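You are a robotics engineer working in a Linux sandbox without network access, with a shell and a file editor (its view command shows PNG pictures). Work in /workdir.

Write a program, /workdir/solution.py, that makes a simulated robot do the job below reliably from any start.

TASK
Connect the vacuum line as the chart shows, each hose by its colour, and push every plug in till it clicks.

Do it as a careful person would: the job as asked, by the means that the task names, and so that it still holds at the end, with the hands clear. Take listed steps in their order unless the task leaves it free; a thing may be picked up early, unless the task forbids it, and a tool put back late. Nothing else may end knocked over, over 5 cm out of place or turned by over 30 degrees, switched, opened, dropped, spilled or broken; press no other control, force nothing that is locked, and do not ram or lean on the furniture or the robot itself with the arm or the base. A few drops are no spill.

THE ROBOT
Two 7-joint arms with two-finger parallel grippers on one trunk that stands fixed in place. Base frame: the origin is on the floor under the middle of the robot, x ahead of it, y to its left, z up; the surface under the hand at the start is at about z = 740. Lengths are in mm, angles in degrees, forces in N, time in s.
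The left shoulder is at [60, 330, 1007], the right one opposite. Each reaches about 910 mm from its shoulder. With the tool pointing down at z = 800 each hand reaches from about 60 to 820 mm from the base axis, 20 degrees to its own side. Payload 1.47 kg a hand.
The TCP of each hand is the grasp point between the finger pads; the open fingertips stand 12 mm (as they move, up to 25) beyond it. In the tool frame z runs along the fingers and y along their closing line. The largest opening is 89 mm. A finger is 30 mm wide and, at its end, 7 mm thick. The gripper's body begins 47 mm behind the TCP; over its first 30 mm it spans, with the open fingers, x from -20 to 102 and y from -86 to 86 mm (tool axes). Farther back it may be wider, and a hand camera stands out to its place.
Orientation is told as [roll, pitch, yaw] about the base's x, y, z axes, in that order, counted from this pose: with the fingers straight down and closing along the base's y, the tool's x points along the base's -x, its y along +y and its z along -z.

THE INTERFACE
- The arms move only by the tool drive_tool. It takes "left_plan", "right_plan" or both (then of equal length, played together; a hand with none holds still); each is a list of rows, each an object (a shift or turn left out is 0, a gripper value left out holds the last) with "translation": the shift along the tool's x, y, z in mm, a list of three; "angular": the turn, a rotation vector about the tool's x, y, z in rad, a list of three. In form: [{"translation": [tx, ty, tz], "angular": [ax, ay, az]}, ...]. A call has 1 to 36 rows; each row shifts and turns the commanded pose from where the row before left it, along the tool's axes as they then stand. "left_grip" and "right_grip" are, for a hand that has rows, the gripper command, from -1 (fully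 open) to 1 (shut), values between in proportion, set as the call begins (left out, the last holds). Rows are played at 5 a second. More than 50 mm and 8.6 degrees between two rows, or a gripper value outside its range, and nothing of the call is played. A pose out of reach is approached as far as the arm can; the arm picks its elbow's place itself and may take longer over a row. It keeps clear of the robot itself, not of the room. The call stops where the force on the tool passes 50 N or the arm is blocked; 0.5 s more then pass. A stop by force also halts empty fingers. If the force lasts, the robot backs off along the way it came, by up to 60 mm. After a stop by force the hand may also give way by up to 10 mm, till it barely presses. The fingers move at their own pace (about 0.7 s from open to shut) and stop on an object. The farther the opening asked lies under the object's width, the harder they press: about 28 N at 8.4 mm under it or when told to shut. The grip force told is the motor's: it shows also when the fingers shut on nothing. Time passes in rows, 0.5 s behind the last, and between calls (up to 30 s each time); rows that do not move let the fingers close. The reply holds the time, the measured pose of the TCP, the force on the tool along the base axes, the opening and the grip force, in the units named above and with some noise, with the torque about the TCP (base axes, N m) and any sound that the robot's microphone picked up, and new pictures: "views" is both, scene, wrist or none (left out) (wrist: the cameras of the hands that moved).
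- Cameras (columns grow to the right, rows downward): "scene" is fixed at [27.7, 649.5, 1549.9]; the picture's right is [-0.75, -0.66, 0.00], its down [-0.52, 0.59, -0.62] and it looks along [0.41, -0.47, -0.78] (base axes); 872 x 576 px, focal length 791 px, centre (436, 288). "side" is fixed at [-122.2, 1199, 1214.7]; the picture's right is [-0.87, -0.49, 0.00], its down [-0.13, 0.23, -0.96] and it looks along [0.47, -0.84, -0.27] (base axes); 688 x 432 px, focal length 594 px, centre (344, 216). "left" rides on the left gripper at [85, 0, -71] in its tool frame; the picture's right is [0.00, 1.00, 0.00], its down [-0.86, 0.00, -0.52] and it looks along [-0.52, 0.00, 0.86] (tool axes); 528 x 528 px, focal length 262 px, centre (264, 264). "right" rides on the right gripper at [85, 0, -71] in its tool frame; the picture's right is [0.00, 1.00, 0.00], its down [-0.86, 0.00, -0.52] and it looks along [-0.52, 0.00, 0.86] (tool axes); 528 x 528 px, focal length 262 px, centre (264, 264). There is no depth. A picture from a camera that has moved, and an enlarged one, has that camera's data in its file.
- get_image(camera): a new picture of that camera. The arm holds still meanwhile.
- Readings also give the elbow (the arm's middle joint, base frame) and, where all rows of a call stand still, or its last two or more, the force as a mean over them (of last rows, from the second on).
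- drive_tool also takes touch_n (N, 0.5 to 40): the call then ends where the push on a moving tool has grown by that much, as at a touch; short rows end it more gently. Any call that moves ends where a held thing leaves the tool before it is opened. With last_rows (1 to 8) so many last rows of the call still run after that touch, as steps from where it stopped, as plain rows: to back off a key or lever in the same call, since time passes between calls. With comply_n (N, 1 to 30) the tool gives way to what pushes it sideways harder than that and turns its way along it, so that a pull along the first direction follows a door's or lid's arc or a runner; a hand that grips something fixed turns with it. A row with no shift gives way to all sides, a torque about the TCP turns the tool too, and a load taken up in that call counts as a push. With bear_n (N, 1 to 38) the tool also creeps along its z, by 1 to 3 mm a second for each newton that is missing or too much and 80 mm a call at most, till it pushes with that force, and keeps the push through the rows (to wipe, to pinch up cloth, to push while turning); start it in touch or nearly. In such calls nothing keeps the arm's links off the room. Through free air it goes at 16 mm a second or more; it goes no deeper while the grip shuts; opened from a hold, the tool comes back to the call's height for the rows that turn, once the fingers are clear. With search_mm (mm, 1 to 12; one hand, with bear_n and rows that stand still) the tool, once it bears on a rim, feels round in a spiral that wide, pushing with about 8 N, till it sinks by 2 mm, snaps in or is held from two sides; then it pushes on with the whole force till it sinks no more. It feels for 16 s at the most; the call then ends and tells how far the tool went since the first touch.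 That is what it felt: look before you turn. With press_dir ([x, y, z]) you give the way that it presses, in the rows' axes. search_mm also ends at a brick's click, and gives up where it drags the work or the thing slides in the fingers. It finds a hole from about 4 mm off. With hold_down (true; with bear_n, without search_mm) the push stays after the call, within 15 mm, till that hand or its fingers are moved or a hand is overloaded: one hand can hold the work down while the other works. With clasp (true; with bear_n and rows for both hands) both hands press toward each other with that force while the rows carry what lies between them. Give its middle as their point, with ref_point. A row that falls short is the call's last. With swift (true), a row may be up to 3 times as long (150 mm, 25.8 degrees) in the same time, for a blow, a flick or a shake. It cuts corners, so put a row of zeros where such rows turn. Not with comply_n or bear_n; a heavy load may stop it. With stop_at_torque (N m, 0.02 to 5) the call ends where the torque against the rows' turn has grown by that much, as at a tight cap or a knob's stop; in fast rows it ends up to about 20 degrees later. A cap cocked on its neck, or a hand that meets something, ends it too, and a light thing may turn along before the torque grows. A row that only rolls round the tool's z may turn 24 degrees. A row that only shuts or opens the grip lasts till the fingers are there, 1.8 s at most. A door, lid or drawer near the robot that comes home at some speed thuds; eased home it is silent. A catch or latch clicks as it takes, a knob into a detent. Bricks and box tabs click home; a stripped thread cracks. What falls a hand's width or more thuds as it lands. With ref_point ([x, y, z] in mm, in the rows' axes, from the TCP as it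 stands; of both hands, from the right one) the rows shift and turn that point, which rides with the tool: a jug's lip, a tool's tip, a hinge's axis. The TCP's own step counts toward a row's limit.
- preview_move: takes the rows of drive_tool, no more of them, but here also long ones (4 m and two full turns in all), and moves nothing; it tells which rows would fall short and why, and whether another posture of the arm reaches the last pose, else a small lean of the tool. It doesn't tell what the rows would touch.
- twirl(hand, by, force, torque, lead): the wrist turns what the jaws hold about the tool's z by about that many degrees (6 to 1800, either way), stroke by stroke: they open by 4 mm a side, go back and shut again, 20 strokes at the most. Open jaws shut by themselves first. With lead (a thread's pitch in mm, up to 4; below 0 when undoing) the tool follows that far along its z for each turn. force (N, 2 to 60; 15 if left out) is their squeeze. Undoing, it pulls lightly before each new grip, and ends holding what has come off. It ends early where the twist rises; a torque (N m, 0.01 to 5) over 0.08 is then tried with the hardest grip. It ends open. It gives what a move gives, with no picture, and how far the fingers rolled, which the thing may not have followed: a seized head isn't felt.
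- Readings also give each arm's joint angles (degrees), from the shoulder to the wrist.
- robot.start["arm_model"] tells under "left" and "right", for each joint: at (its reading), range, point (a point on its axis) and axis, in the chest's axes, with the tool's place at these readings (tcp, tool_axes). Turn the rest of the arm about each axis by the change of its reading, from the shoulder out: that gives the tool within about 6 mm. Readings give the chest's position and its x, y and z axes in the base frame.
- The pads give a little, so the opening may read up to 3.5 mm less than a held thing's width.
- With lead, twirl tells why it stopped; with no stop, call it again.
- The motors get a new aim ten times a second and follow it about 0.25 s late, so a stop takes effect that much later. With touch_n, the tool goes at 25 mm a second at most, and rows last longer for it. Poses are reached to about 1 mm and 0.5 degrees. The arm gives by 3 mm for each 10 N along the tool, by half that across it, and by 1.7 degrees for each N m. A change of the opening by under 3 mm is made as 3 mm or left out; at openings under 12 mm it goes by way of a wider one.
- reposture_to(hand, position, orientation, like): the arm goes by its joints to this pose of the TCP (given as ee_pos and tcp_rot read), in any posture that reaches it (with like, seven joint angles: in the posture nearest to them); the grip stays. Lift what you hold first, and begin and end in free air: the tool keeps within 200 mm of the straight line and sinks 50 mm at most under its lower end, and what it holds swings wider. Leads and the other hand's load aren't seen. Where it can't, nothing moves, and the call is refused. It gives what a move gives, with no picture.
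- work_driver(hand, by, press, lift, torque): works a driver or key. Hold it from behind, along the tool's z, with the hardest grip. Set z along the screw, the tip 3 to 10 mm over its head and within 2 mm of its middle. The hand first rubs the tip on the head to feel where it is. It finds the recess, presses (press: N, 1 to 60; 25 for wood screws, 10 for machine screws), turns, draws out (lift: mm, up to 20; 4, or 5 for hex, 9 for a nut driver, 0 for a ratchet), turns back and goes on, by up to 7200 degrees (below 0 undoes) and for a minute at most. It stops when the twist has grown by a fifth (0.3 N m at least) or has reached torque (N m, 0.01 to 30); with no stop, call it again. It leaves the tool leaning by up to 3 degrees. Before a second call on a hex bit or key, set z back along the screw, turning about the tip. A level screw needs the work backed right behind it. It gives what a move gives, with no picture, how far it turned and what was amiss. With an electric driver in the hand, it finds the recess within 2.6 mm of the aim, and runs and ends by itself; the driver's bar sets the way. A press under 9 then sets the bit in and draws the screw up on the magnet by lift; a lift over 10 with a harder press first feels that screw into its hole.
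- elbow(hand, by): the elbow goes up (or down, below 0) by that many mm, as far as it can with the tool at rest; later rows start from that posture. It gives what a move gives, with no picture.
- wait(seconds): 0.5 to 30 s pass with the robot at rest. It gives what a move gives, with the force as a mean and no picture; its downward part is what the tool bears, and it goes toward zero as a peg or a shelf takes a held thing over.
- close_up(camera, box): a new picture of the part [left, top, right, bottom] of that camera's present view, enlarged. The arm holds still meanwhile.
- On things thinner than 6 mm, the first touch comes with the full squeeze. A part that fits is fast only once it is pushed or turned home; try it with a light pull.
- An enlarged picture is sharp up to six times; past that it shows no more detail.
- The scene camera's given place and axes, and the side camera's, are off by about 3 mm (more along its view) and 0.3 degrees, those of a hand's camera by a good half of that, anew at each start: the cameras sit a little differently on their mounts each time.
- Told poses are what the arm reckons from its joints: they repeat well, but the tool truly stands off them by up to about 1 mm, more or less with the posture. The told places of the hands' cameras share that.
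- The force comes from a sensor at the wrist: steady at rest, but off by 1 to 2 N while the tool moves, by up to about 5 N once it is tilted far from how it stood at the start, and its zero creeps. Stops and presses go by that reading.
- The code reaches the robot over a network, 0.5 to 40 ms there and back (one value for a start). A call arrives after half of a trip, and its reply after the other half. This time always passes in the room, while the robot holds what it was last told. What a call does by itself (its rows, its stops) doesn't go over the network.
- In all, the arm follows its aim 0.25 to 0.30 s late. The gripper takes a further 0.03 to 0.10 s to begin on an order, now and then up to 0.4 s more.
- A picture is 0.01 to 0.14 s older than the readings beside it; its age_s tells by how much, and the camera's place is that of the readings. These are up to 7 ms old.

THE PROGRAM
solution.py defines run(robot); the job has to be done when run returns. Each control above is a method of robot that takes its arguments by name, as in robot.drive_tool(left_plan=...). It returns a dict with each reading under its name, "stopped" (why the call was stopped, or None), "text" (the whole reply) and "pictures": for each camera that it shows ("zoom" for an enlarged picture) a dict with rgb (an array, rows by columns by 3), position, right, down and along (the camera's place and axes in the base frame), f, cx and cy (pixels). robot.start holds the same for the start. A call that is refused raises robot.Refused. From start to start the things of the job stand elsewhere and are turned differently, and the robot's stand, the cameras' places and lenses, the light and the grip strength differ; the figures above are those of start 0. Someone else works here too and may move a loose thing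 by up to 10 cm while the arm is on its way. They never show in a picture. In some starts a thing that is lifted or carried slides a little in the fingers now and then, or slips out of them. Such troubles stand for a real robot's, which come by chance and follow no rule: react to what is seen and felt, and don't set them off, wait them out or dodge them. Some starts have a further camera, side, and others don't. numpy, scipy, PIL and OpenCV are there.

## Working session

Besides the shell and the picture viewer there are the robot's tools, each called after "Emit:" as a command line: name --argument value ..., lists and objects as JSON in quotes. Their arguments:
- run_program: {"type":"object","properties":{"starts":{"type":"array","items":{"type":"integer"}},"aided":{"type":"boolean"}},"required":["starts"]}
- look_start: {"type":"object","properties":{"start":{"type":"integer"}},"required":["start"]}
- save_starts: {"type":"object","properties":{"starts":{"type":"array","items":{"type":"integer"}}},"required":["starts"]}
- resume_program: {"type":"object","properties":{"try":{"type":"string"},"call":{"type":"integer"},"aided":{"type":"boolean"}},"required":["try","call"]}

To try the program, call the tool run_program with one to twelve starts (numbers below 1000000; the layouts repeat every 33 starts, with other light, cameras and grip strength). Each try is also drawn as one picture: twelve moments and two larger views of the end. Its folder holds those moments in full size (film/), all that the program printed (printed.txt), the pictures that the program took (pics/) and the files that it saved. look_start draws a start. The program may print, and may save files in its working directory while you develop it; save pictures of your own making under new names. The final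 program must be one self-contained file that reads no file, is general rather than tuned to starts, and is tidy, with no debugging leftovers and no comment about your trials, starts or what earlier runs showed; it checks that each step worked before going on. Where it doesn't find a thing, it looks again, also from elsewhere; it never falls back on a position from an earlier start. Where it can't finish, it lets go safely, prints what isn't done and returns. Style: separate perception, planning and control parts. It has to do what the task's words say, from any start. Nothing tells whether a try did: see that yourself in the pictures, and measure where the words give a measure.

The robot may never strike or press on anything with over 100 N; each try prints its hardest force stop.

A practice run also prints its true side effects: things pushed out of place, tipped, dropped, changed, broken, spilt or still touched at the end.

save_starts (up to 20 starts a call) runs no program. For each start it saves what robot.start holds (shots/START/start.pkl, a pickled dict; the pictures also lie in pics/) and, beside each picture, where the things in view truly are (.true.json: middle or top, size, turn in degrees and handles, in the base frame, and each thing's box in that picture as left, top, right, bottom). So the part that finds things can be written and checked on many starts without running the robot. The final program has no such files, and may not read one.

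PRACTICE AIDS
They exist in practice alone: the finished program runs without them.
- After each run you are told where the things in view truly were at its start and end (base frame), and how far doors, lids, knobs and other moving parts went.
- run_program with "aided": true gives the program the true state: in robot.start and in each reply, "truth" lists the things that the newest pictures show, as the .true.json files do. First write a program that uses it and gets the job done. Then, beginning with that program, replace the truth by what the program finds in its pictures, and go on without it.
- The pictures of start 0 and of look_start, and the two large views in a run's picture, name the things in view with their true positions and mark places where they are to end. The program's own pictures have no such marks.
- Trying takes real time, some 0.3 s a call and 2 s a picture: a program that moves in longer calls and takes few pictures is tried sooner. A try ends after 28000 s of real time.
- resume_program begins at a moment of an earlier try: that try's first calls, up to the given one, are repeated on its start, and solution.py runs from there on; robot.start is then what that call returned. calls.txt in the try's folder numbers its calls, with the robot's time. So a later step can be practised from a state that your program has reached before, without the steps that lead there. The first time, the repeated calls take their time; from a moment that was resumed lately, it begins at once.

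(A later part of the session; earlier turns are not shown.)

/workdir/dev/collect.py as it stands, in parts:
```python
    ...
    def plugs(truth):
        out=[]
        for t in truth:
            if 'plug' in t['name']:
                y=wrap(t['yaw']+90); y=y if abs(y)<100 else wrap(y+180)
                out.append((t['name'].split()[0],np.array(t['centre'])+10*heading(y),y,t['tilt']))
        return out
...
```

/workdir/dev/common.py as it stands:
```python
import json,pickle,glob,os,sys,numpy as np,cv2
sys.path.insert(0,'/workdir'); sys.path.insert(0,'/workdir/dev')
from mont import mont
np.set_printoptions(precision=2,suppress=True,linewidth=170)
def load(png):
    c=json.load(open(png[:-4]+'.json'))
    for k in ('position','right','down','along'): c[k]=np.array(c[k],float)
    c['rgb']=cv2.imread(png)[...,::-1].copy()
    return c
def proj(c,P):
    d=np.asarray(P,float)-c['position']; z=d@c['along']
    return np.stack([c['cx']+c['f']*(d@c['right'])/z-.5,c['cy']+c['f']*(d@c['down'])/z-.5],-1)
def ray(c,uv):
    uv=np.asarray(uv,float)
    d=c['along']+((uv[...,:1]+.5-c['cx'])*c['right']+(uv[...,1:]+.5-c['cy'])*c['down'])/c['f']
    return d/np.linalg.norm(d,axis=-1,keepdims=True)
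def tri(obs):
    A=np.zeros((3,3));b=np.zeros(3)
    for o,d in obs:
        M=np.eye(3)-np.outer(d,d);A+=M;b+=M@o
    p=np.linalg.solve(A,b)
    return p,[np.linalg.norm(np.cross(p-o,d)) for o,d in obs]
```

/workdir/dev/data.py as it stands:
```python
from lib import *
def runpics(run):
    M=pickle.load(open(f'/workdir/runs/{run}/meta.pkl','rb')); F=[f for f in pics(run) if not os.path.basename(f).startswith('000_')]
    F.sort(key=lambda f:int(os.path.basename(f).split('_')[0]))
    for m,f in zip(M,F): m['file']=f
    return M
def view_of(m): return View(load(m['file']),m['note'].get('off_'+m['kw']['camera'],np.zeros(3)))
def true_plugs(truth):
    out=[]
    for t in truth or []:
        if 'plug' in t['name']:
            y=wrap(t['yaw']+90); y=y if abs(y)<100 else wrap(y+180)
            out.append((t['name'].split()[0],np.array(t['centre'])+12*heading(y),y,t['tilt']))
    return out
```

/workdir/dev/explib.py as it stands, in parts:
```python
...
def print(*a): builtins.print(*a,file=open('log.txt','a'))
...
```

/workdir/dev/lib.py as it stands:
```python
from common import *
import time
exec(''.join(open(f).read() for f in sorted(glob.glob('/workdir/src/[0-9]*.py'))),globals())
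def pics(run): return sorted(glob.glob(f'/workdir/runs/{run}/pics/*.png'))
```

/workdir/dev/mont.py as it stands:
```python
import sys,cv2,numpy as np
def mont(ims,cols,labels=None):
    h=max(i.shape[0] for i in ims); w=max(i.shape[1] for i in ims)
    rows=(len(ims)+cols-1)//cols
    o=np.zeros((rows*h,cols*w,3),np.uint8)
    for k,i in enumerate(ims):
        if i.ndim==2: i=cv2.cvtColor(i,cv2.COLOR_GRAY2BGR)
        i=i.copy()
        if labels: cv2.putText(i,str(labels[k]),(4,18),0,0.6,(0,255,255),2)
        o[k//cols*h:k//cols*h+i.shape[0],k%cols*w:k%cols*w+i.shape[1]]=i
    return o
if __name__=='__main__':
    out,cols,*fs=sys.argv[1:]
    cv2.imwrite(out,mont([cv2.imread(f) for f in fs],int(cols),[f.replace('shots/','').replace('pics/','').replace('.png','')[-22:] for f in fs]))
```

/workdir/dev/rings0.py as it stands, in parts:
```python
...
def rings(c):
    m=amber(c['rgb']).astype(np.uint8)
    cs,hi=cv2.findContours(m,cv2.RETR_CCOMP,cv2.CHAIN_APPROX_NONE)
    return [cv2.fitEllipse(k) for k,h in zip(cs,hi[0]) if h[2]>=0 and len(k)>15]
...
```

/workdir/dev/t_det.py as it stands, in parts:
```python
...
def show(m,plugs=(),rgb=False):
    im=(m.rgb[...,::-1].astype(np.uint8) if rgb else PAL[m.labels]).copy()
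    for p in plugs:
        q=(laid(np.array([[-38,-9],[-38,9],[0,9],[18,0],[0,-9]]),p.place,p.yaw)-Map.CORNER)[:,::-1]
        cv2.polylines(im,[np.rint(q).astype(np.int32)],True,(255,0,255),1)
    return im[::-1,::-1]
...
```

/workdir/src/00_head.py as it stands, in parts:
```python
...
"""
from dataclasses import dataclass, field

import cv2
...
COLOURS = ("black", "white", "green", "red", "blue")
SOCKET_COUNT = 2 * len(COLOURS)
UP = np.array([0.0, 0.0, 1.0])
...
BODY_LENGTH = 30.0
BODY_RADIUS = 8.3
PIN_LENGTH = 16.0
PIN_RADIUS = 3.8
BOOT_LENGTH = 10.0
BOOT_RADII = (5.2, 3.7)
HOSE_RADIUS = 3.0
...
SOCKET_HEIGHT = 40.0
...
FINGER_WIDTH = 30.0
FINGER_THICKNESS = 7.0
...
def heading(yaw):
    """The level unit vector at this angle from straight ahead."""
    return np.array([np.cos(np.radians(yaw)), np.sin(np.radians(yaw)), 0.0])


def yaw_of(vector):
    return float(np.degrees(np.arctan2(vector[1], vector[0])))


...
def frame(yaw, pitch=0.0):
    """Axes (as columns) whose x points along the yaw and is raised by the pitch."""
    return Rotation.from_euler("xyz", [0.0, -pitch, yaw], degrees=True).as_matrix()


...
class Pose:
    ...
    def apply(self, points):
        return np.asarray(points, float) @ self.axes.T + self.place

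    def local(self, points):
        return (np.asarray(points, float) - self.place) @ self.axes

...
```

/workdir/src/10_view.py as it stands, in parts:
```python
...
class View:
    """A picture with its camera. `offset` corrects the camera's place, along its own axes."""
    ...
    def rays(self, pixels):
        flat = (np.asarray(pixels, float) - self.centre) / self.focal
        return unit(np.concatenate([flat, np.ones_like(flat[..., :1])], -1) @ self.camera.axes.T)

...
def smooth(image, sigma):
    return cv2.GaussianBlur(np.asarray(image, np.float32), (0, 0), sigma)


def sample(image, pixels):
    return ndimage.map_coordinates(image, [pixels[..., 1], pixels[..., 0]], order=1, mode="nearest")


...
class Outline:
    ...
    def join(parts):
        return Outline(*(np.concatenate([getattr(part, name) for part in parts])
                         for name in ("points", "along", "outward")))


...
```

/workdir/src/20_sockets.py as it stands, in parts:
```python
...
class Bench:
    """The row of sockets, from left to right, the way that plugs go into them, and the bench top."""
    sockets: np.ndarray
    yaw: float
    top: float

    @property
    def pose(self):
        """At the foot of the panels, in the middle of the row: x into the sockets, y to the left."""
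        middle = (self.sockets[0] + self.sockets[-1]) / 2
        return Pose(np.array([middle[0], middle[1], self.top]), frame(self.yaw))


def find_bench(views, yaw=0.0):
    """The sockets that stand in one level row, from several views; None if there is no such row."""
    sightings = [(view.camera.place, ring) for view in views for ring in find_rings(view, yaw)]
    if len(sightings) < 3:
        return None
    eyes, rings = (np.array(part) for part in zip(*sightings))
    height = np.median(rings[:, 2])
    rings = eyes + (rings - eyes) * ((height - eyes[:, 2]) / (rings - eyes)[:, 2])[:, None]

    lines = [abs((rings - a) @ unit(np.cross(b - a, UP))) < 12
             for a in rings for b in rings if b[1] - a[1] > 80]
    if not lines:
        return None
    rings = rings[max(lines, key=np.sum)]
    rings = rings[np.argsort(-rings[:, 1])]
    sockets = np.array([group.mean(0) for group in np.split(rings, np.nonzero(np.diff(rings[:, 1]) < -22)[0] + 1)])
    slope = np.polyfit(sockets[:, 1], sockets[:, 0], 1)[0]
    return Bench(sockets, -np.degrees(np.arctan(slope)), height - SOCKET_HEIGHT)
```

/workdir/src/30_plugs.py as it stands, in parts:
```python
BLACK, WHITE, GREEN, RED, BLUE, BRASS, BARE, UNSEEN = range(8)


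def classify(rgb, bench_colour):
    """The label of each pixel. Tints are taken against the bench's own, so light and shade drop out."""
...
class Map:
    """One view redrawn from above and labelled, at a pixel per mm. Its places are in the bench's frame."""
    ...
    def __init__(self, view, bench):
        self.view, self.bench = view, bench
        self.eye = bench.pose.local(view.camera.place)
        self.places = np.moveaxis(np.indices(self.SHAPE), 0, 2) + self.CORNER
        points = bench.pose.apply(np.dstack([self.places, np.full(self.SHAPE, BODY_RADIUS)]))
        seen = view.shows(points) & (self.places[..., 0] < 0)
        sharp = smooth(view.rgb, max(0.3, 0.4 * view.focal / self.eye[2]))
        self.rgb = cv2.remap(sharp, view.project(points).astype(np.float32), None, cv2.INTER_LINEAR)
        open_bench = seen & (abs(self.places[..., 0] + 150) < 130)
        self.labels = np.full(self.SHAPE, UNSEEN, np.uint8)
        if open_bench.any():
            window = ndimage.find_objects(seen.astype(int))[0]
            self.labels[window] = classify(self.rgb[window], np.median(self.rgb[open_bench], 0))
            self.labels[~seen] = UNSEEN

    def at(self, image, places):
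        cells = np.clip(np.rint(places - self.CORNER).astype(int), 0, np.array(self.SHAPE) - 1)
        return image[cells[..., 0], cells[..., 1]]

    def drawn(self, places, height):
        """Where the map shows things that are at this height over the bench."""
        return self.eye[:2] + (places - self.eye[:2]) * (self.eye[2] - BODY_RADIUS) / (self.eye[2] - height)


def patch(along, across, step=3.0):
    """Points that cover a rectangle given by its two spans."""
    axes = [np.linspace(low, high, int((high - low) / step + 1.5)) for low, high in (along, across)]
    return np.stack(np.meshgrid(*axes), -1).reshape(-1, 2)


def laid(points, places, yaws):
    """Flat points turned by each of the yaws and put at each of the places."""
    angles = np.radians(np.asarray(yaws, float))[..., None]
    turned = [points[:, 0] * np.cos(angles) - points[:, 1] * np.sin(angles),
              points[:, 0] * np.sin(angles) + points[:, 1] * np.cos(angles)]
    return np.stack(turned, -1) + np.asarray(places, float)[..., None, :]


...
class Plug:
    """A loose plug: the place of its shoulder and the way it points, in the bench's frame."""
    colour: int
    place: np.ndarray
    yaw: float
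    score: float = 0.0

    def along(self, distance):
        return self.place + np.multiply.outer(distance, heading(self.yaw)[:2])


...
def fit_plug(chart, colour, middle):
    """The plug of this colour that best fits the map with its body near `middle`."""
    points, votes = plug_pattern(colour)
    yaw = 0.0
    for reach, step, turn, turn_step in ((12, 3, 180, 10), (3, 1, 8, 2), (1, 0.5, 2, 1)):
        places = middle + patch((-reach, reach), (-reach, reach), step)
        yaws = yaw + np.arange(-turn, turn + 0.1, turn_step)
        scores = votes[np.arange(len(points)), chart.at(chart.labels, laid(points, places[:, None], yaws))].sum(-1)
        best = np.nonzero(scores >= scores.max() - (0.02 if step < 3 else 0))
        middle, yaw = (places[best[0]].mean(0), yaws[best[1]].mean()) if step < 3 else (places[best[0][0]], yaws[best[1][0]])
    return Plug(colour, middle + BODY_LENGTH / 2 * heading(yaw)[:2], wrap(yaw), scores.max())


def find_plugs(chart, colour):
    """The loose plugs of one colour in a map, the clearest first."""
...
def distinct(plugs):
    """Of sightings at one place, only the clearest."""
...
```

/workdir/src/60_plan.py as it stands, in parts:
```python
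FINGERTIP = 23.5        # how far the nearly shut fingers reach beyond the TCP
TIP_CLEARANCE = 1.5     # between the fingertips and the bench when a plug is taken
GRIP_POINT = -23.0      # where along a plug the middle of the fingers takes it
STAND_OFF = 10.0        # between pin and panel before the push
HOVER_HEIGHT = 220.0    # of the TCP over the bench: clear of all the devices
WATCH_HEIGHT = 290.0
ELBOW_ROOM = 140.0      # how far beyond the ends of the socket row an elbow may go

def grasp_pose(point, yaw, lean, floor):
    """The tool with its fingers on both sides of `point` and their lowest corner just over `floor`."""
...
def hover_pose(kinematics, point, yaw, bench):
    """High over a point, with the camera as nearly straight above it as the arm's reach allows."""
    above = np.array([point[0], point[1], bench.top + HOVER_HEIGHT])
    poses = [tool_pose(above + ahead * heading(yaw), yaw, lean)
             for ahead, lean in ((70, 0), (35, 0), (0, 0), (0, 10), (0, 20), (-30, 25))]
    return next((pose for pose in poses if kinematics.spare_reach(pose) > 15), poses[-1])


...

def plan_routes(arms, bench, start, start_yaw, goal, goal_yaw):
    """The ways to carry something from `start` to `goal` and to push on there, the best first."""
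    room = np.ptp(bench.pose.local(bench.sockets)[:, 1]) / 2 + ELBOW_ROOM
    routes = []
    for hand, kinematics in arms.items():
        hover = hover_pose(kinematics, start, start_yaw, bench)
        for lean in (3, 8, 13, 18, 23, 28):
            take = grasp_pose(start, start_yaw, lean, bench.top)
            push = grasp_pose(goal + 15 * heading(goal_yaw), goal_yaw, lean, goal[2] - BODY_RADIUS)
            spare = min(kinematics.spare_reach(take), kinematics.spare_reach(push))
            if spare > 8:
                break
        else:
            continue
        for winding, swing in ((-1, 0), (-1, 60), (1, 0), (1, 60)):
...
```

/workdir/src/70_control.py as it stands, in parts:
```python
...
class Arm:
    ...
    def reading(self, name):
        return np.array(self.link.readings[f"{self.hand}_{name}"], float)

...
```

View /tmp/a.png

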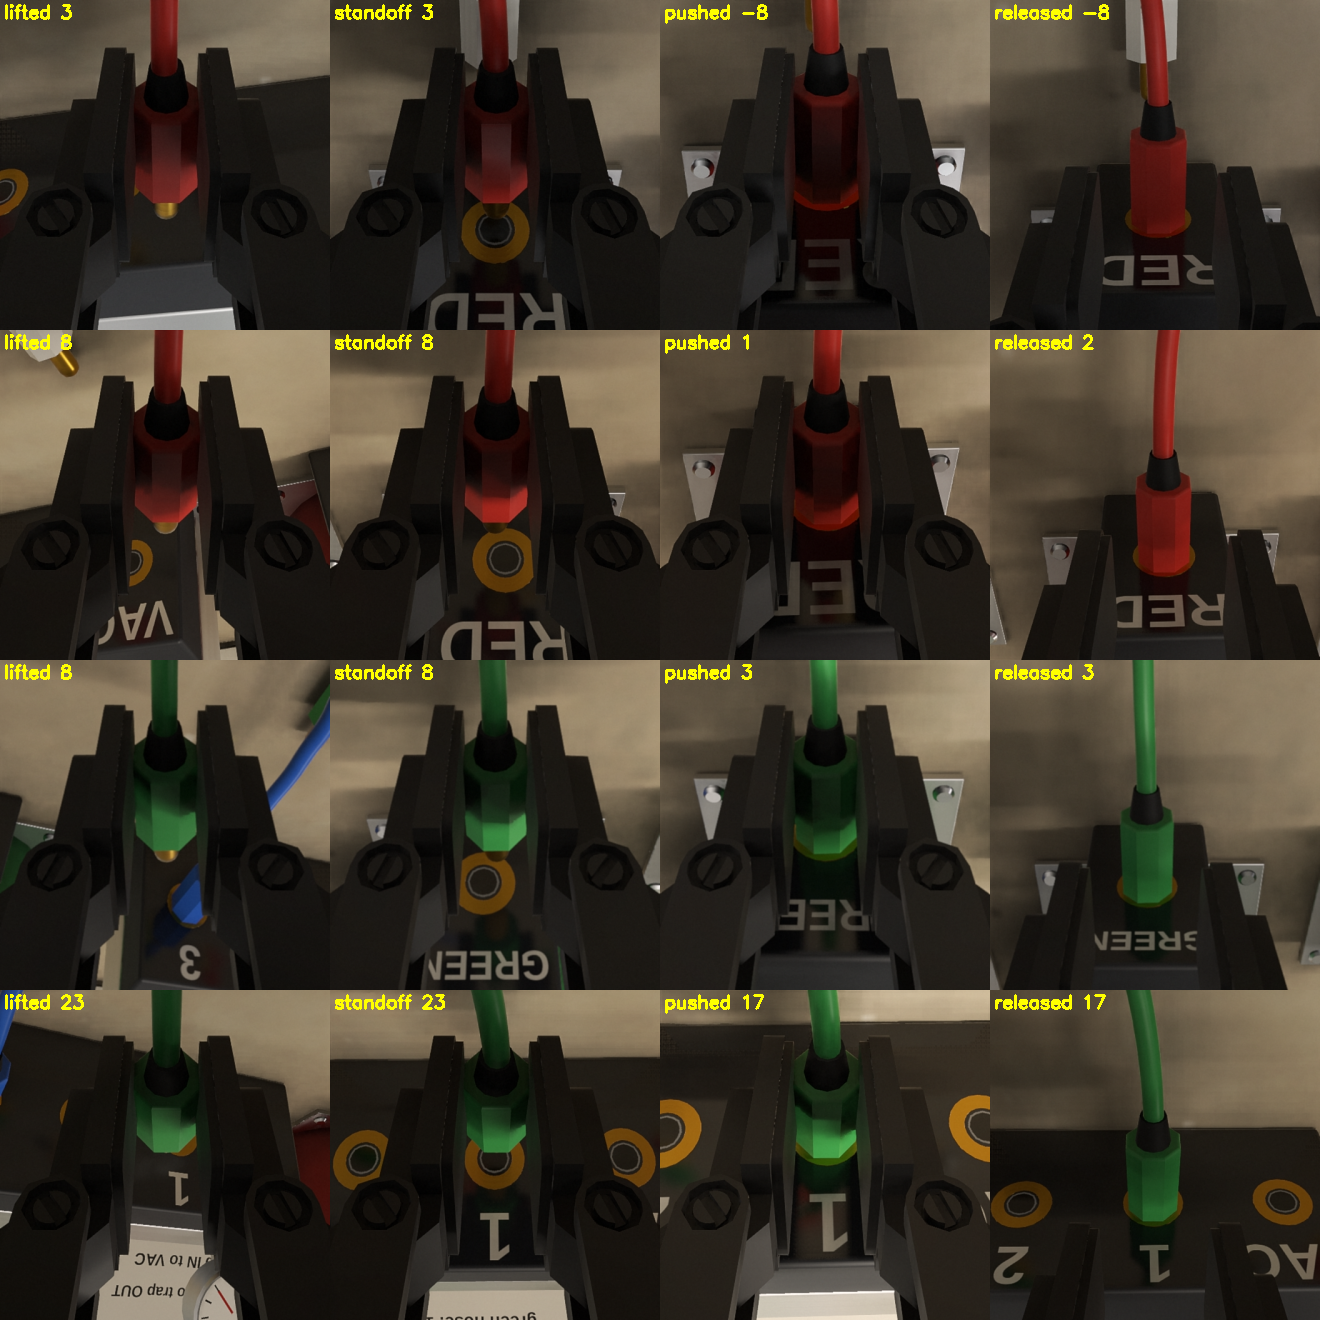

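```bash
cd /workdir/runs && python3 ../dev/mont.py /tmp/m.png 3 007_start0/pics/014_left.png 007_start0/pics/015_zoom.png 007_start5/pics/015_zoom.png 005_start259/pics/011_zoom.png 005_start9/pics/011_zoom.png 005_start30/pics/011_zoom.png
```

```text
(no output)
```

View /tmp/m.png

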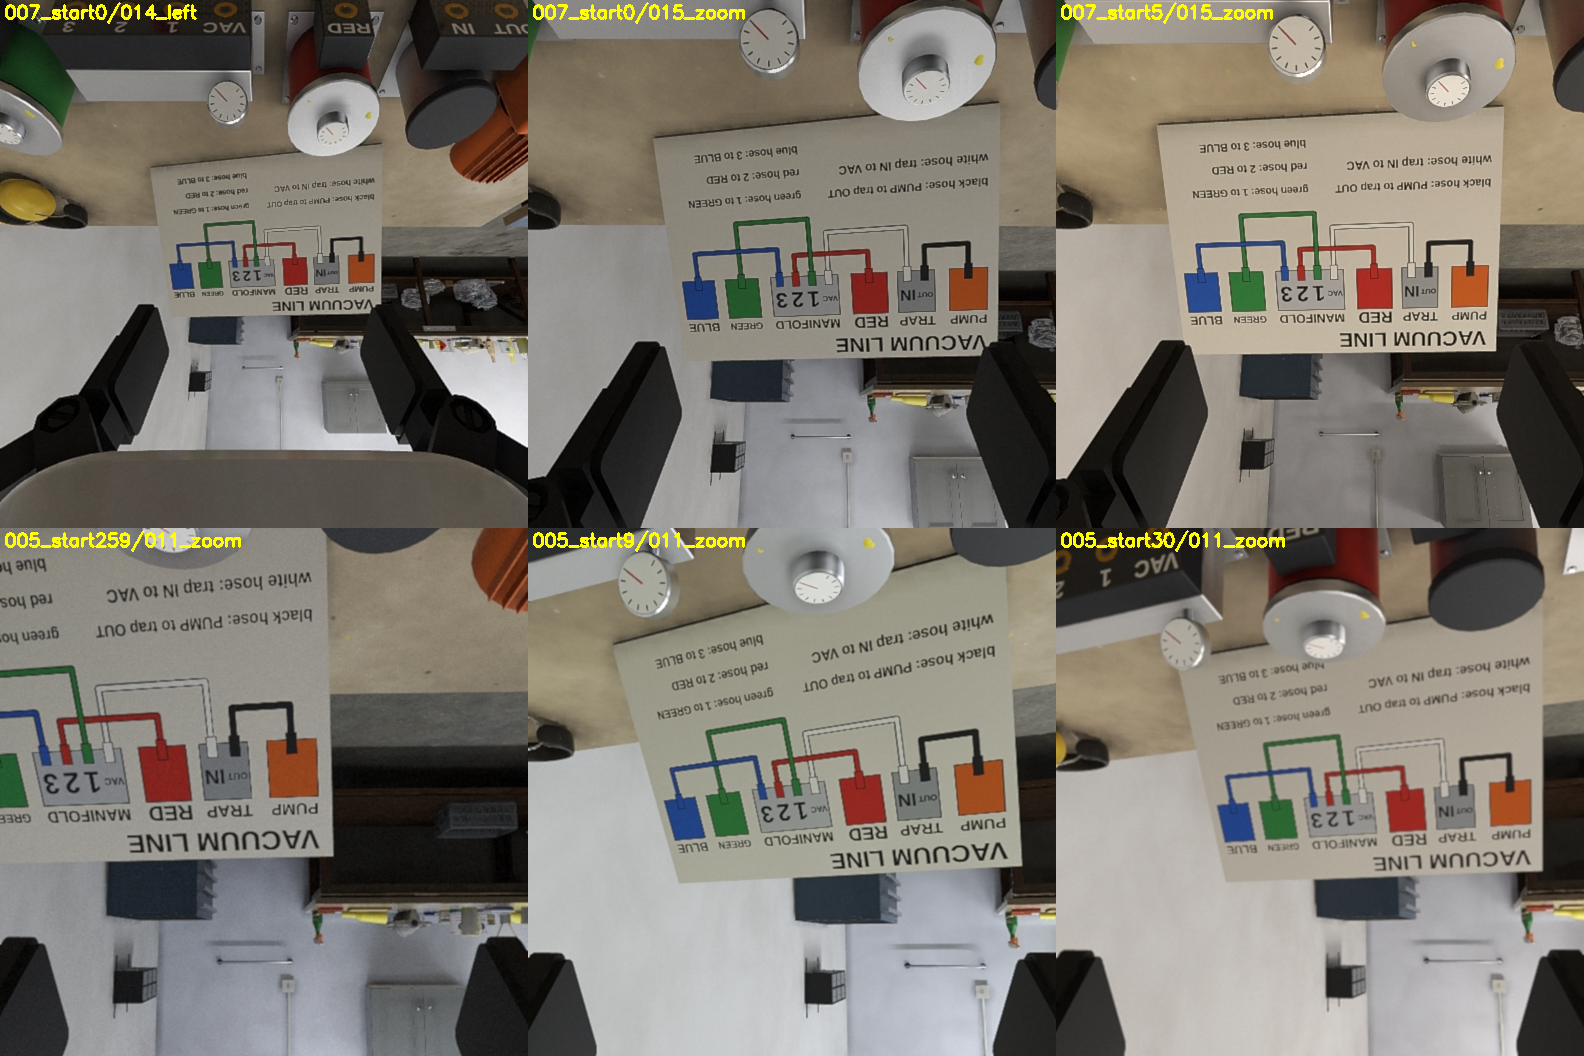

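```bash
cd /workdir && python3 - <<'E'
p='src/30_plugs.py'; s=open(p).read()
s=s.replace('BLACK, WHITE, GREEN, RED, BLUE, BRASS, BARE, UNSEEN = range(8)\n\n\n','')
s=s.replace('chart','plan')
open(p,'w').write(s)
p='src/00_head.py'; s=open(p).read()
s=s.replace('SOCKET_COUNT =','BLACK, WHITE, GREEN, RED, BLUE, BRASS, BARE, UNSEEN = range(8)\nSOCKET_COUNT =')
s=s.replace('from dataclasses import dataclass, field\n','from collections import Counter\nfrom dataclasses import dataclass\nfrom itertools import product\n')
open(p,'w').write(s)
E
cat > src/25_chart.py <<'E'
def find_diagram(view):
    """The pixels of the chart's red, green and blue boxes and a box's size; None if they don't show."""
    rgb = smooth(view.rgb, 1)
    blobs = []
    for channel in range(3):
        mask = (rgb[..., channel] > 1.25 * np.delete(rgb, channel, 2).max(2) + 8).astype(np.uint8)
        _, _, stats, middles = cv2.connectedComponentsWithStats(cv2.morphologyEx(mask, cv2.MORPH_OPEN, np.ones((11, 11))))
        blobs.append([(middle, np.sqrt(area)) for (_, _, width, height, area), middle in zip(stats[1:], middles[1:])
                      if area > 0.4 * max(width, height) ** 2])
    rows = []
    for boxes in product(*blobs):
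        middles, sizes = (np.array(part) for part in zip(*boxes))
        length, bend = np.linalg.svd(middles - middles.mean(0))[1] / sizes.mean()
        if length < 8:
            rows.append((bend + np.ptp(sizes) / sizes.mean(), middles, sizes.mean()))
    flaw, middles, size = min(rows, key=lambda row: row[0], default=(np.inf, None, None))
    return (middles, size) if flaw < 0.5 else None


def lines_crossed(ratios, size):
    """The colour of each mark along a scan line (None if it is no drawn hose), from its ratios to the paper."""
    inked = ndimage.binary_closing(ratios.min(1) < 0.86, np.ones(int(0.14 * size)))
    colours = []
    for (run,) in ndimage.find_objects(ndimage.label(inked)[0]):
        ink = ratios[(run.start + run.stop) // 2]
        if not 0.1 * size < run.stop - run.start < 0.4 * size:
            colours.append(None)
        elif np.ptp(ink) > 0.2:
            colours.append((RED, GREEN, BLUE)[ink.argmax()])
        else:
            colours.append(BLACK if ink.mean() < 0.45 else WHITE if ink.mean() > 0.85 else None)
    return colours


def read_chart(view, middles, size):
    """The colours of the hoses where they leave the chart's row of boxes, from left to right; or None."""
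    middle = middles.mean(0)
    leftward, downward = np.linalg.svd(middles - middle)[2]
    leftward = leftward * np.sign((view.rays(middle + leftward) - view.rays(middle))[1])
    downward = downward * -np.sign((view.rays(middle + downward) - view.rays(middle))[2])
    steps = np.arange(-10, 10, 0.02)
    rgb = smooth(view.rgb, 0.6)
    votes = Counter()
    for drop, slant in product(np.arange(0.6, 1.2, 0.05), (-0.02, 0.0, 0.02)):
        pixels = middle + size * (steps[:, None] * (leftward + slant * downward) + drop * downward)
        line = np.column_stack([sample(rgb[..., channel], pixels) for channel in range(3)])
        colours = lines_crossed(line / np.percentile(line[abs(steps) < 2.5], 65, axis=0), 50)
        readings = [tuple(colours[first:first + SOCKET_COUNT]) for first in range(len(colours))]
        votes.update(reading for reading in readings
                     if all(reading.count(colour) == 2 for colour in range(len(COLOURS))))
    return next((reading for reading, count in votes.items() if count >= max(3, 0.7 * sum(votes.values()))), None)


E
cd dev && python3 - <<'E'
from data import *
for f in sorted(glob.glob('../runs/005_*/pics/01[01]_*.png'))+glob.glob('../runs/007_*/pics/01[45]*.png'):
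    v=View(load(f)); d=find_diagram(v)
    print(f[8:].replace('pics/',''),d and (d[0].mean(0).round(),round(d[1]),read_chart(v,*d)))
E
```

```text
005_start0/011_left.png (array([250., 221.]), 26, None)
005_start13/011_left.png (array([155., 224.]), 25, None)
005_start135/010_left.png (array([246., 244.]), 18, None)
005_start135/011_zoom.png (array([194., 288.]), 37, (4, 2, 4, 3, 2, 1, 3, 1, 0, 0))
005_start16/010_left.png (array([248., 224.]), 27, (4, 2, 4, 3, 2, 1, 3, 1, 0, 0))
005_start16/011_zoom.png (array([232., 247.]), 56, None)
005_start21/010_left.png (array([231., 235.]), 21, None)
005_start21/011_zoom.png (array([198., 271.]), 43, (4, 2, 4, 3, 2, 1, 3, 1, 0, 0))
005_start259/010_left.png (array([150., 225.]), 23, None)
005_start259/011_zoom.png None
005_start29/010_left.png (array([145., 230.]), 25, None)
005_start29/011_zoom.png None
005_start30/010_left.png (array([257., 244.]), 17, None)
005_start30/011_zoom.png (array([251., 289.]), 35, None)
005_start372/010_left.png (array([247., 240.]), 18, None)
005_start372/011_zoom.png (array([231., 281.]), 38, (4, 2, 4, 3, 2, 1, 3, 1, 0, 0))
005_start486/011_left.png (array([189., 242.]), 17, None)
005_start5/011_left.png (array([253., 251.]), 15, None)
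005_start9/010_left.png (array([247., 241.]), 18, None)
005_start9/011_zoom.png (array([230., 283.]), 38, (4, 2, 4, 3, 2, 1, 3, 1, 0, 0))
007_start0/014_left.png (array([229., 274.]), 23, None)
007_start0/015_zoom.png (array([243., 297.]), 36, (4, 2, 4, 3, 2, 1, 3, 1, 0, 0))
007_start5/014_left.png (array([233., 270.]), 24, None)
007_start5/015_zoom.png (array([219., 290.]), 36, (4, 2, 4, 3, 2, 1, 3, 1, 0, 0))
```

```bash
cd /workdir && sed -i 's/leftward = leftward \* np.sign/leftward = leftward * -np.sign/; s/leftward/rightward/g' src/25_chart.py && cd dev && python3 - <<'E'
from data import *
import lib
old=lib.lines_crossed
for f in('../runs/005_start16/pics/011_zoom.png','../runs/005_start30/pics/011_zoom.png'):
    R=[]
    def lc(r,s): 
        o=old(r,s); R.append((r,''.join('-' if x is None else 'kwgrb'[x] for x in o))); return o
    lib.lines_crossed=lc
    v=View(load(f)); d=find_diagram(v); read_chart(v,*d); print([x[1] for x in R[1::3]])
    print((R[13][0].min(1)[330:520]*100).astype(int))
E
```

```text
['k--r-grbgb', 'k--r--grbgb', 'kwrwgrbgb', 'kwrwgrbgb', 'kwrwgrbgb', 'kwrwgrbgb', 'kwrwgrbgb', 'kwrwgrbgb', '-kwrwgrbgb', '-kwrwgrbgb', '-kw-bgb', '-kw-bgb']
[101 101 101 102 102 101 101 102 102 102 101 101 102 102 101 100 101 101 102 102 102 101 101 101 101 101 100  80  38  25  24  23  26  25  28  71 102 103 101 101 102 103
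 103 102 102 101 101 101 101 100 100 100 100 100 100 101 101 102 102 101 100 100 100 100 100 100 100 101 101 101 101 102 102 102 103 102 101 101 101 101 101 101 101 101
 104  97  74 107 111 110 108  81  56  93 104 100 100 100 100 101 101 100 100 100 100 100 100 102 100  63  29  28  27  27  27  30  65 100 101 100 100 100  99  99 100  99
  99  99  99  99 100 102  83  35  24  22  23  24  21  50  96 100  98  98  98  98  98  99  98  98 100 100  99 101  97  59  25  22  22  22  22  29  69  99 100  99  98  97
  98  98  99  99  99  99  99  99  99  99  99  98  98  98  98  98  99  98  98  99  99  98]
['---w--grbgb', '-w-krgrbgb', '-kkr-grbgb', '-kk-rwgrbgb', '-kkr-grbgb', '-kkrgrbgb', '-kk-r-grbgb', '-kk-r-grbgb', '-kk-r-grbgb', '-kk-r-grbgb', '-kk-rw-bgb', '-kk--bgb']
[102 102 102 102 102 102 102 101 102 102 102 102 102 102 102 102 102 102 102 102 102 102 102 101  97  88  75  56  42  31  28  31  41  56  74  88  98 101 102 102 102 102
 101 101 101 101 101 101 101 101 101 101 101 101 101 101 101 102 102 101 101 101 102 101 101 101 101 101 101 101 102 101 101 101 101 101 101 101 101 101 101 101 101 100
  95  88  83  84  94 102 107 102  96  91  93  97 100 101 101 101 101 101 101 101 101 101 101 102 100  94  83  65  49  38  33  37  48  65  83  95 101 102 101 101 101 101
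 101 100 101 101 101 100  94  83  65  46  34  28  30  39  53  71  85  95 100 101 101 101 100 100 100  99 100 100 100  97  89  76  57  42  32  28  34  47  64  82  93 100
 100 100 100 100 100 100 100  99  99  99  99  98  98  98  98  99  99  99  99  99  99  99]
```

```bash
cd /workdir && python3 - <<'E'
p='src/25_chart.py'; s=open(p).read()
s=s.replace('''def lines_crossed(ratios, size):
    """The colour of each mark along a scan line (None if it is no drawn hose), from its ratios to the paper."""
    inked = ndimage.binary_closing(ratios.min(1) < 0.86, np.ones(int(0.14 * size)))
''','''def lines_crossed(line, size):
    """The colour of each mark along a scan line, None for one that is no drawn hose. A box is `size` long."""
    ratios = line / (ndimage.median_filter(line, (3 * size, 1)) + 0.1)
    ratios = line / (ndimage.percentile_filter(line, 72, (2 * size, 1)) + 0.1)
    inked = ndimage.binary_closing(abs(ratios - 1).max(1) > 0.06, np.ones(size // 10))
'''.replace("    ratios = line / (ndimage.median_filter(line, (3 * size, 1)) + 0.1)\n",""))
s=s.replace("lines_crossed(line / np.percentile(line[abs(steps) < 2.5], 65, axis=0), 50)","lines_crossed(line, 50)")
open(p,'w').write(s)
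E
cd dev && python3 - <<'E'
from data import *
import lib
old=lib.lines_crossed
for f in sorted(glob.glob('../runs/005_*/pics/01[01]_*.png'))+glob.glob('../runs/007_*/pics/01[45]*.png'):
    R=[]
    def lc(r,s): 
        o=old(r,s); R.append(''.join('-' if x is None else 'kwgrb'[x] for x in o)); return o
    lib.lines_crossed=lc
    v=View(load(f)); d=find_diagram(v); r=d and read_chart(v,*d)
    print(f[17:].replace('pics/',''),d and (round(d[1]),r and ''.join('kwgrb'[x] for x in r),sum('kkwrwgrbgb' in x for x in R)),end=' | ')
E
```

```text
0/011_left.png (26, 'kkwrwgrbgb', 4) | 13/011_left.png (25, None, 2) | 135/010_left.png (18, None, 1) | 135/011_zoom.png (37, 'kkwrwgrbgb', 22) | 16/010_left.png (27, 'kkwrwgrbgb', 19) | 16/011_zoom.png (56, None, 0) | 21/010_left.png (21, 'kkwrwgrbgb', 3) | 21/011_zoom.png (43, 'kkwrwgrbgb', 19) | 259/010_left.png (23, None, 0) | 259/011_zoom.png None | 29/010_left.png (25, None, 1) | 29/011_zoom.png None | 30/010_left.png (17, None, 0) | 30/011_zoom.png (35, 'kkwrwgrbgb', 20) | 372/010_left.png (18, None, 0) | 372/011_zoom.png (38, 'kkwrwgrbgb', 7) | 486/011_left.png (17, None, 1) | 5/011_left.png (15, None, 0) | 9/010_left.png (18, None, 0) | 9/011_zoom.png (38, None, 0) | 0/014_left.png (23, None, 0) | 0/015_zoom.png (36, 'kkwrwgrbgb', 20) | 5/014_left.png (24, 'kkwrwgrbgb', 3) | 5/015_zoom.png (36, 'kkwrwgrbgb', 24) | 
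```

```bash
cd /workdir && python3 - <<'E'
p='src/20_sockets.py'; s=open(p).read()
s=s.replace('''    """The row of sockets, from left to right, the way that plugs go into them, and the bench top."""
    sockets: np.ndarray
    yaw: float
    top: float
''','''    """The row of sockets from left to right, the way into them, the bench top and its depth before them."""
    sockets: np.ndarray
    yaw: float
    top: float
    depth: float = np.inf
''')
s=s.replace('''frame(self.yaw))

''','''frame(self.yaw))

    @property
    def row(self):
        """How far each socket is to the left of the middle."""
        return self.pose.local(self.sockets)[:, 1]

''')
s=s.replace("def find_bench(views, yaw=0.0):","def find_bench(views, yaw=0.0, top=None):").replace("height = np.median(rings[:, 2])","height = np.median(rings[:, 2]) if top is None else top + SOCKET_HEIGHT")
open(p,'w').write(s)
p='src/30_plugs.py'; s=open(p).read()
s=s.replace("(self.places[..., 0] < 0)","(self.places[..., 0] < 0) & (self.places[..., 0] > -bench.depth)")
a=s.index("    def drawn("); b=s.index("def patch")
s=s[:a]+'''    def raised(self, mask, height):
        """Where the things in the mask stand if they are at this height over the bench."""
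        scale = (self.eye[2] - height) / (self.eye[2] - BODY_RADIUS)
        row, column = (self.eye[:2] - self.CORNER) * (1 - scale)
        return cv2.warpAffine(mask.astype(np.uint8), np.array([[scale, 0, column], [0, scale, row]]), self.SHAPE[::-1]) > 0


def bench_depth(plans):
    """How far the bench top reaches from the panels: up to where most of a map's row gets darker."""
    light = np.hstack([plan.rgb.mean(2) for plan in plans])
    seen = np.hstack([plan.labels != UNSEEN for plan in plans])
    both = seen[:-6] & seen[6:]
    share = (both & (light[:-6] < 0.85 * light[6:])).sum(1) / (both.sum(1) + 50)
    return -(share.argmax() + 6.0 + Map.CORNER[0]) if share.max() > 0.3 else np.inf


'''+s[b:]
s=s.replace("return distinct([fit_plug(plan, colour, peak + Map.CORNER) for peak in peaks])",'''plugs = [fit_plug(plan, colour, peak + Map.CORNER) for peak in peaks]
    return distinct([plug for plug in plugs if plug.score > 0.55])''')
s=s.replace('''    """A loose plug: the place of its shoulder and the way it points, in the bench's frame."""
''','''    """A loose plug in the map that shows it: the place of its shoulder and the way it points."""
    plan: Map
''').replace("return Plug(colour,","return Plug(plan, colour,")
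s+='''def trace_hose(plug, length=160.0):
    """The middle line of a plug and its hose as far as it shows: points from the shoulder backward."""
    plan = plug.plan
    support = smooth((plan.labels == plug.colour) * 1.0 - (plan.labels == BARE), 1.5)
    turns = np.arange(-12.0, 13.0, 3.0)
    lines = plug.along(-np.arange(0, BODY_LENGTH + BOOT_LENGTH + 1, LINE_STEP))[None]
    known = lines.shape[1]
    yaws, scores = np.array([plug.yaw + 180]), np.zeros(1)
    for _ in range(int(length / LINE_STEP)):
        yaws = np.add.outer(yaws, turns).ravel()
        lines = lines.repeat(len(turns), 0)
        ends = laid(np.array([[LINE_STEP, 0]]), lines[:, -1], yaws)
        scores = np.subtract.outer(scores, (turns / 20) ** 2).ravel() + plan.at(support, ends[:, 0])
        order = np.argsort(-scores)
        states = np.column_stack([ends[:, 0] // 1.5, yaws // 3])[order]
        kept = order[np.sort(np.unique(states, axis=0, return_index=True)[1])[:200]]
        lines, yaws, scores = np.hstack([lines, ends])[kept], yaws[kept], scores[kept]
    return lines[0, :known + np.cumsum(np.r_[0, plan.at(support, lines[0, known:]) - 0.15]).argmax()]


def free_room(plug, line, raised_colours):
    """For each place of the plug's map, the way to the nearest thing other than this plug and its hose.

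    It is negative inside a thing. Hoses of the raised colours hang from a socket, so they may
    be anywhere along the line of sight up to the socket's height.
    """
    plan = plug.plan

    def near(points, radius):
        cells = np.rint(points - Map.CORNER).astype(np.int32)[:, ::-1]
        return cv2.polylines(np.zeros(Map.SHAPE, np.uint8), [cells], False, 1, int(2 * radius)) > 0

    labels = plan.labels.copy()
    body = near(plug.along([-3, 3 - BODY_LENGTH]), BODY_RADIUS + 6)
    labels[(labels == plug.colour) & (body | near(line, HOSE_RADIUS + 4))] = BARE
    labels[(labels == BLACK) & near(plug.along([-BODY_LENGTH, -BODY_LENGTH - BOOT_LENGTH]), 9)] = BARE
    labels[(labels == BRASS) & near(plug.along([0, PIN_LENGTH]), PIN_RADIUS + 4)] = BARE
    _, blobs, stats, _ = cv2.connectedComponentsWithStats((labels != BARE).astype(np.uint8))
    taken = (labels != BARE) & (stats[blobs, cv2.CC_STAT_AREA] > 70)
    hanging = taken & np.isin(labels, raised_colours)
    for height, reach in ((19, 200), (30, 150), (SOCKET_HEIGHT, 110)):
        taken |= plan.raised(hanging, height) & (plan.places[..., 0] > -reach)
    outside, inside = (cv2.distanceTransform(mask.astype(np.uint8), cv2.DIST_L2, 5) for mask in (~taken, taken))
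    return outside - inside


'''
s='LINE_STEP = 4.0\n\n\n'+s
open(p,'w').write(s)

p='src/60_plan.py'; s=open(p).read()
s=s.replace("GRIP_POINT = -23.0      # where along a plug the middle of the fingers takes it\n","PUSH_HOLDS = (20.0, 24.0, 28.0)     # how far behind its shoulder a plug may be held for the push\n")
s=s.replace("ELBOW_ROOM =","CARRY_HEIGHT = 54.0     # of a held plug's underside: over the plugs that are in\nLEANS = (8, 13, 18, 23, 28)\nHOSE_LENGTH = 385.0\nENOUGH_ROOM = 3.5       # around the fingers where they close\nELBOW_ROOM =")
s=s.replace('''def plan_routes(arms, bench, start, start_yaw, goal, goal_yaw):''','''def plan_routes(arms, bench, leans, start, start_yaw, goal, goal_yaw):''').replace("for lean in (3, 8, 13, 18, 23, 28):","for lean in leans:")
s=s.replace("np.ptp(bench.pose.local(bench.sockets)[:, 1])","np.ptp(bench.row)")
s=s.replace("((70, 0), (35, 0), (0, 0),","((50, 0), (25, 0), (0, 0),")
s+='''def safe_leans(place, yaw, filled):
    """The leans at which the hand, down on the bench, keeps off the devices and the plugs at `filled`."""
    knuckles = laid(patch((-20, 18), (-42, 42), 6), place, yaw)
    if any(((knuckles[:, 0] > -BODY_LENGTH - BOOT_LENGTH) & (abs(knuckles[:, 1] - y) < 11)).any() for y in filled):
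        return []
    corners = [(-15, 22, FINGERTIP, -3), (15, 22, FINGERTIP, -3), (-20, 70, -47, -3),
               (-38, 45, -80, 8), (120, 70, -47, -3)]
    points, limits = np.split([(x, y * side, z, limit) for x, y, z, limit in corners for side in (-1, 1)], [3], 1)
    return [lean for lean in LEANS if (grasp_pose(np.r_[place, 0], yaw, lean, 0).apply(points)[:, :1] < limits).all()]


@dataclass
class Hold:
    """Where the fingers can close on a plug or its hose, `back` behind the shoulder, in the bench's frame."""
    back: float
    place: np.ndarray
    yaw: float
    width: float
    room: float
    leans: list

    @property
    def opening(self):
        return max(14.0, self.width + 2 * np.clip(self.room - 2, 2.5, 6))


class Access:
    """How the fingers can get at a loose plug, with the sockets in `seated` filled."""

    def __init__(self, plug, wiring, seated):
        self.plug = plug
        self.filled = plug.plan.bench.row[sorted(seated)]
        self.line = trace_hose(plug)
        self.free = free_room(plug, self.line, [wiring[socket] for socket in seated])
        self.holds = []
        for index in range(2, len(self.line) - 2):
            back, place = index * LINE_STEP, self.line[index]
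            front = back - FINGER_WIDTH / 2 - 2
            yaw = plug.yaw if front < BODY_LENGTH else yaw_of(self.line[index - 2] - self.line[index + 2])
            radius = (BODY_RADIUS if front < BODY_LENGTH else
                      BOOT_RADII[0] if front < BODY_LENGTH + BOOT_LENGTH else HOSE_RADIUS)
            leans = safe_leans(place, yaw, self.filled)
            if leans:
                self.holds.append(Hold(back, place, yaw, 2 * radius, self.room(place, yaw, radius), leans))

    def room(self, place, yaw, radius=BODY_RADIUS):
        """The gap between the fingers, shut on something of this radius, and all else; below 0, the overlap."""
        across = radius + FINGER_THICKNESS
        footprint = patch((-FINGER_WIDTH / 2, FINGER_WIDTH / 2 - 2), (-across, across), 2)
        gaps = self.plug.plan.at(self.free, laid(footprint, place, yaw))
        return np.maximum(gaps.min(-1), 0) - 40 * (gaps < 0).mean(-1)

    def push_hold(self):
        """A free hold from which the plug can be pushed in, or None."""
        holds = [hold for hold in self.holds if hold.back in PUSH_HOLDS and hold.room >= ENOUGH_ROOM]
        return max(holds, key=lambda hold: min(hold.room, 7) - 0.3 * hold.back, default=None)

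    def way_out(self):
        """How far the plug has to be drawn back till nothing lies over or close to its front."""
        ahead = np.arange(-12.0, PIN_LENGTH + 5)
        covered = ahead[self.plug.plan.at(self.free, self.plug.along(ahead)) < 7]
        return ahead[-1] + 4 - covered.min() if len(covered) else 0.0

    def best_pull(self, shadow):
        """The hold and the shift that most likely draw the plug to a free place; `shadow` rates places."""
        if not self.holds:
            return None
        hold = max(self.holds, key=lambda hold: min(hold.room, ENOUGH_ROOM + 1) - abs(hold.back - 24) / 25)
        trailing = np.clip((hold.back - BODY_LENGTH - BOOT_LENGTH) / 50, 0, 1)
        options = []
        for turn, distance in product(range(-75, 76, 15), range(20, 131, 10)):
            steps = np.arange(0, distance + 1, LINE_STEP)
            path = hold.place - np.outer(steps, heading(hold.yaw + turn)[:2])
            shift = path[-1] - path[0]
            track = np.vstack([self.line[:int(hold.back / LINE_STEP)], path, path[-1] + (path[1:] - path[0])])[len(steps) - 1:]
            grip = int(PUSH_HOLDS[0] / LINE_STEP)
            outcomes = [(self.line[grip] + shift, self.plug.yaw, 1 - trailing / 2),
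                        (track[grip], yaw_of(track[0] - track[grip]), trailing / 2)]
            if path[-1, 0] < 50 - min(self.plug.plan.bench.depth, 320) or not safe_leans(path[-1], hold.yaw, self.filled):
                continue
            cost = distance / 50 + (1 + 2 * trailing) * (turn / 60) ** 2
            cost -= np.minimum(self.room(path, hold.yaw, hold.width / 2), 0).sum() / 30
            for place, yaw, chance in outcomes:
                cramped = LEANS[1] not in safe_leans(place, yaw, self.filled)
                cost += chance * (3 * shadow(place) + 15 * cramped - min(self.room(place, yaw), 14))
            options.append((cost, hold, shift))
        return min(options, key=lambda option: option[0])[1:] if options else None


def shadow_of(row, wiring, socket, place):
    """How badly a plug whose middle is at `place` will be covered by the hose that goes into a socket."""
    other = next(index for index, colour in enumerate(wiring) if colour == wiring[socket] and index != socket)
    half_span = (row[other] - row[socket]) / 2
    angles = np.linspace(0, np.pi / 2, 20)
    out = np.r_[0, 20, BODY_LENGTH + BOOT_LENGTH + (2 * HOSE_LENGTH / np.pi - abs(half_span)) * np.sin(angles)]
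    aside = np.r_[0, 0, half_span * (1 - np.cos(angles))]
    gaps = [np.hypot(out + place[0], row[socket] + bent * aside - place[1]).min() for bent in (0, 1)]
    return np.interp(gaps, (25, 50), (1, 0)).mean() * np.interp(-place[0], (70, 150), (4, 1))


def assign_sockets(plugs, wiring, seated, row):
    """The socket for each loose plug: the left one of a hose's plugs gets the left socket."""
    sockets = {}
    for colour in set(wiring):
        empty = [socket for socket, wanted in enumerate(wiring) if wanted == colour and socket not in seated]
        own = sorted((plug for plug in plugs if plug.colour == colour), key=lambda plug: -plug.along(-60)[1])
        if len(own) < len(empty):
            empty.sort(key=lambda socket: sum(abs(row[socket] - plug.place[1]) for plug in own))
        sockets.update(zip(own, empty))
    return sockets


@dataclass
class Step:
    """A plug to be put into its socket or, with `aside`, only to be drawn out of another hose's way."""
    plug: Plug
    socket: int
    aside: bool = False


def next_step(plugs, wiring, seated, setbacks):
    """Take first what lies free and whose hose will cover no other loose plug."""
    row = plugs[0].plan.bench.row
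    sockets = assign_sockets(plugs, wiring, seated, row)
    steps = []
    for plug, socket in sockets.items():
        blocked = Access(plug, wiring, seated).push_hold() is None
        covers = sum(shadow_of(row, wiring, socket, other.along(-PUSH_HOLDS[0])) for other in sockets if other is not plug)
        covered = max((shadow_of(row, wiring, other, plug.along(-PUSH_HOLDS[0])) for other in sockets.values()
                       if other != socket), default=0)
        begun = any(wiring[other] == plug.colour for other in seated)
        cost = 2 * blocked + 1.5 * setbacks[socket] - plug.place[0] / 1000
        steps.append((cost + covers - 0.3 * begun, Step(plug, socket)))
        if covered > 1.5:
            steps.append((cost + 2.4 - 0.2 * covered, Step(plug, socket, aside=True)))
    return min(steps, key=lambda step: step[0])[1]


'''
s=s.replace('''    points, limits = np.split([(x, y * side, z, limit) for x, y, z, limit in corners for side in (-1, 1)], [3], 1)
''','''    points, limits = np.hsplit(np.vstack([corners, np.multiply(corners, [1, -1, 1, 1])]), [3])
''')
open(p,'w').write(s)
E
cd dev && python3 - <<'E'
from t_det import *
W=(0,0,1,3,1,2,3,4,2,4)
M=[m for m in runpics('007_start5') if m['note'].get('tag') in('watch',)]
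ims=[]
for k,seated in((0,set()),(12,{3,4,5,7,8,9})):
    b=Bench(*M[k]['note']['bench']); b.top=747.5; b.sockets=b.sockets+[4,0,0]
    b.depth=bench_depth([Map(view_of(m),b) for m in M[k:k+2]]); print(b.depth)
    plans=[Map(view_of(m),b) for m in M[k:k+2]]
    P=sum([distinct(sum([find_plugs(p,c) for p in plans],[])) for c in range(5)],[]); print([(p.colour,round(p.score,2)) for p in P])
    P=[p for p in P if p.score>.9]
    t=time.time(); st=next_step(P,W,seated,Counter()); print(st.socket,st.aside,time.time()-t)
    im=np.where(plans[0].places[...,1:]>0,plans[0].rgb,plans[1].rgb)[...,::-1].astype(np.uint8).copy()
    px=lambda q:np.rint(np.asarray(q)-Map.CORNER).astype(np.int32)[...,::-1]
    for p in P:
        A=Access(p,W,seated); h=A.push_hold(); cv2.polylines(im,[px(A.line)],False,(255,0,255),1); col=(0,255,0)
        if h is None:
            t=time.time(); h,sh=A.best_pull(lambda q:0); print(h,sh,time.time()-t); col=(0,255,255); cv2.arrowedLine(im,px(h.place),px(h.place+sh),col,1)
        w=h.opening/2+7; cv2.polylines(im,[px(laid(np.array([[-15,-w],[15,-w],[15,w],[-15,w]]),h.place,h.yaw))],True,col,1)
    ims.append(im[::-1,::-1][:330,200:1100])
cv2.imwrite('/tmp/a.png',mont(ims,1))
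E
```

```text
300.0
[(0, np.float64(1.76)), (0, np.float64(1.47)), (1, np.float64(1.73)), (1, np.float64(1.72)), (2, np.float64(1.63)), (2, np.float64(1.63)), (2, np.float64(0.59)), (3, np.float64(1.65)), (3, np.float64(1.55)), (4, np.float64(1.37)), (4, np.float64(1.18))]
8 False 0.7085444927215576
298.0
[(0, np.float64(1.74)), (0, np.float64(1.39)), (1, np.float64(1.71)), (3, np.float64(1.37)), (3, np.float64(0.58)), (4, np.float64(0.59))]
0 False 0.29424476623535156
Hold(back=40.0, place=array([-144.27,  176.24]), yaw=np.float64(-1.8571428571428612), width=16.6, room=np.float64(5.393799781799316), leans=[8, 13, 18, 23, 28]) [-26.8    8.12] 0.126495361328125
Hold(back=48.0, place=array([-117.79,  149.44]), yaw=27.88649216886037, width=10.4, room=np.float64(2.0), leans=[8, 13, 18, 23, 28]) [-25.9 -84.1] 0.14262604713439941
Hold(back=56.0, place=array([-149.14,  -49.46]), yaw=-45.00000000000008, width=10.4, room=np.float64(7.796899795532227), leans=[8, 13, 18, 23, 28]) [-57.96  15.53] 0.12297534942626953
```

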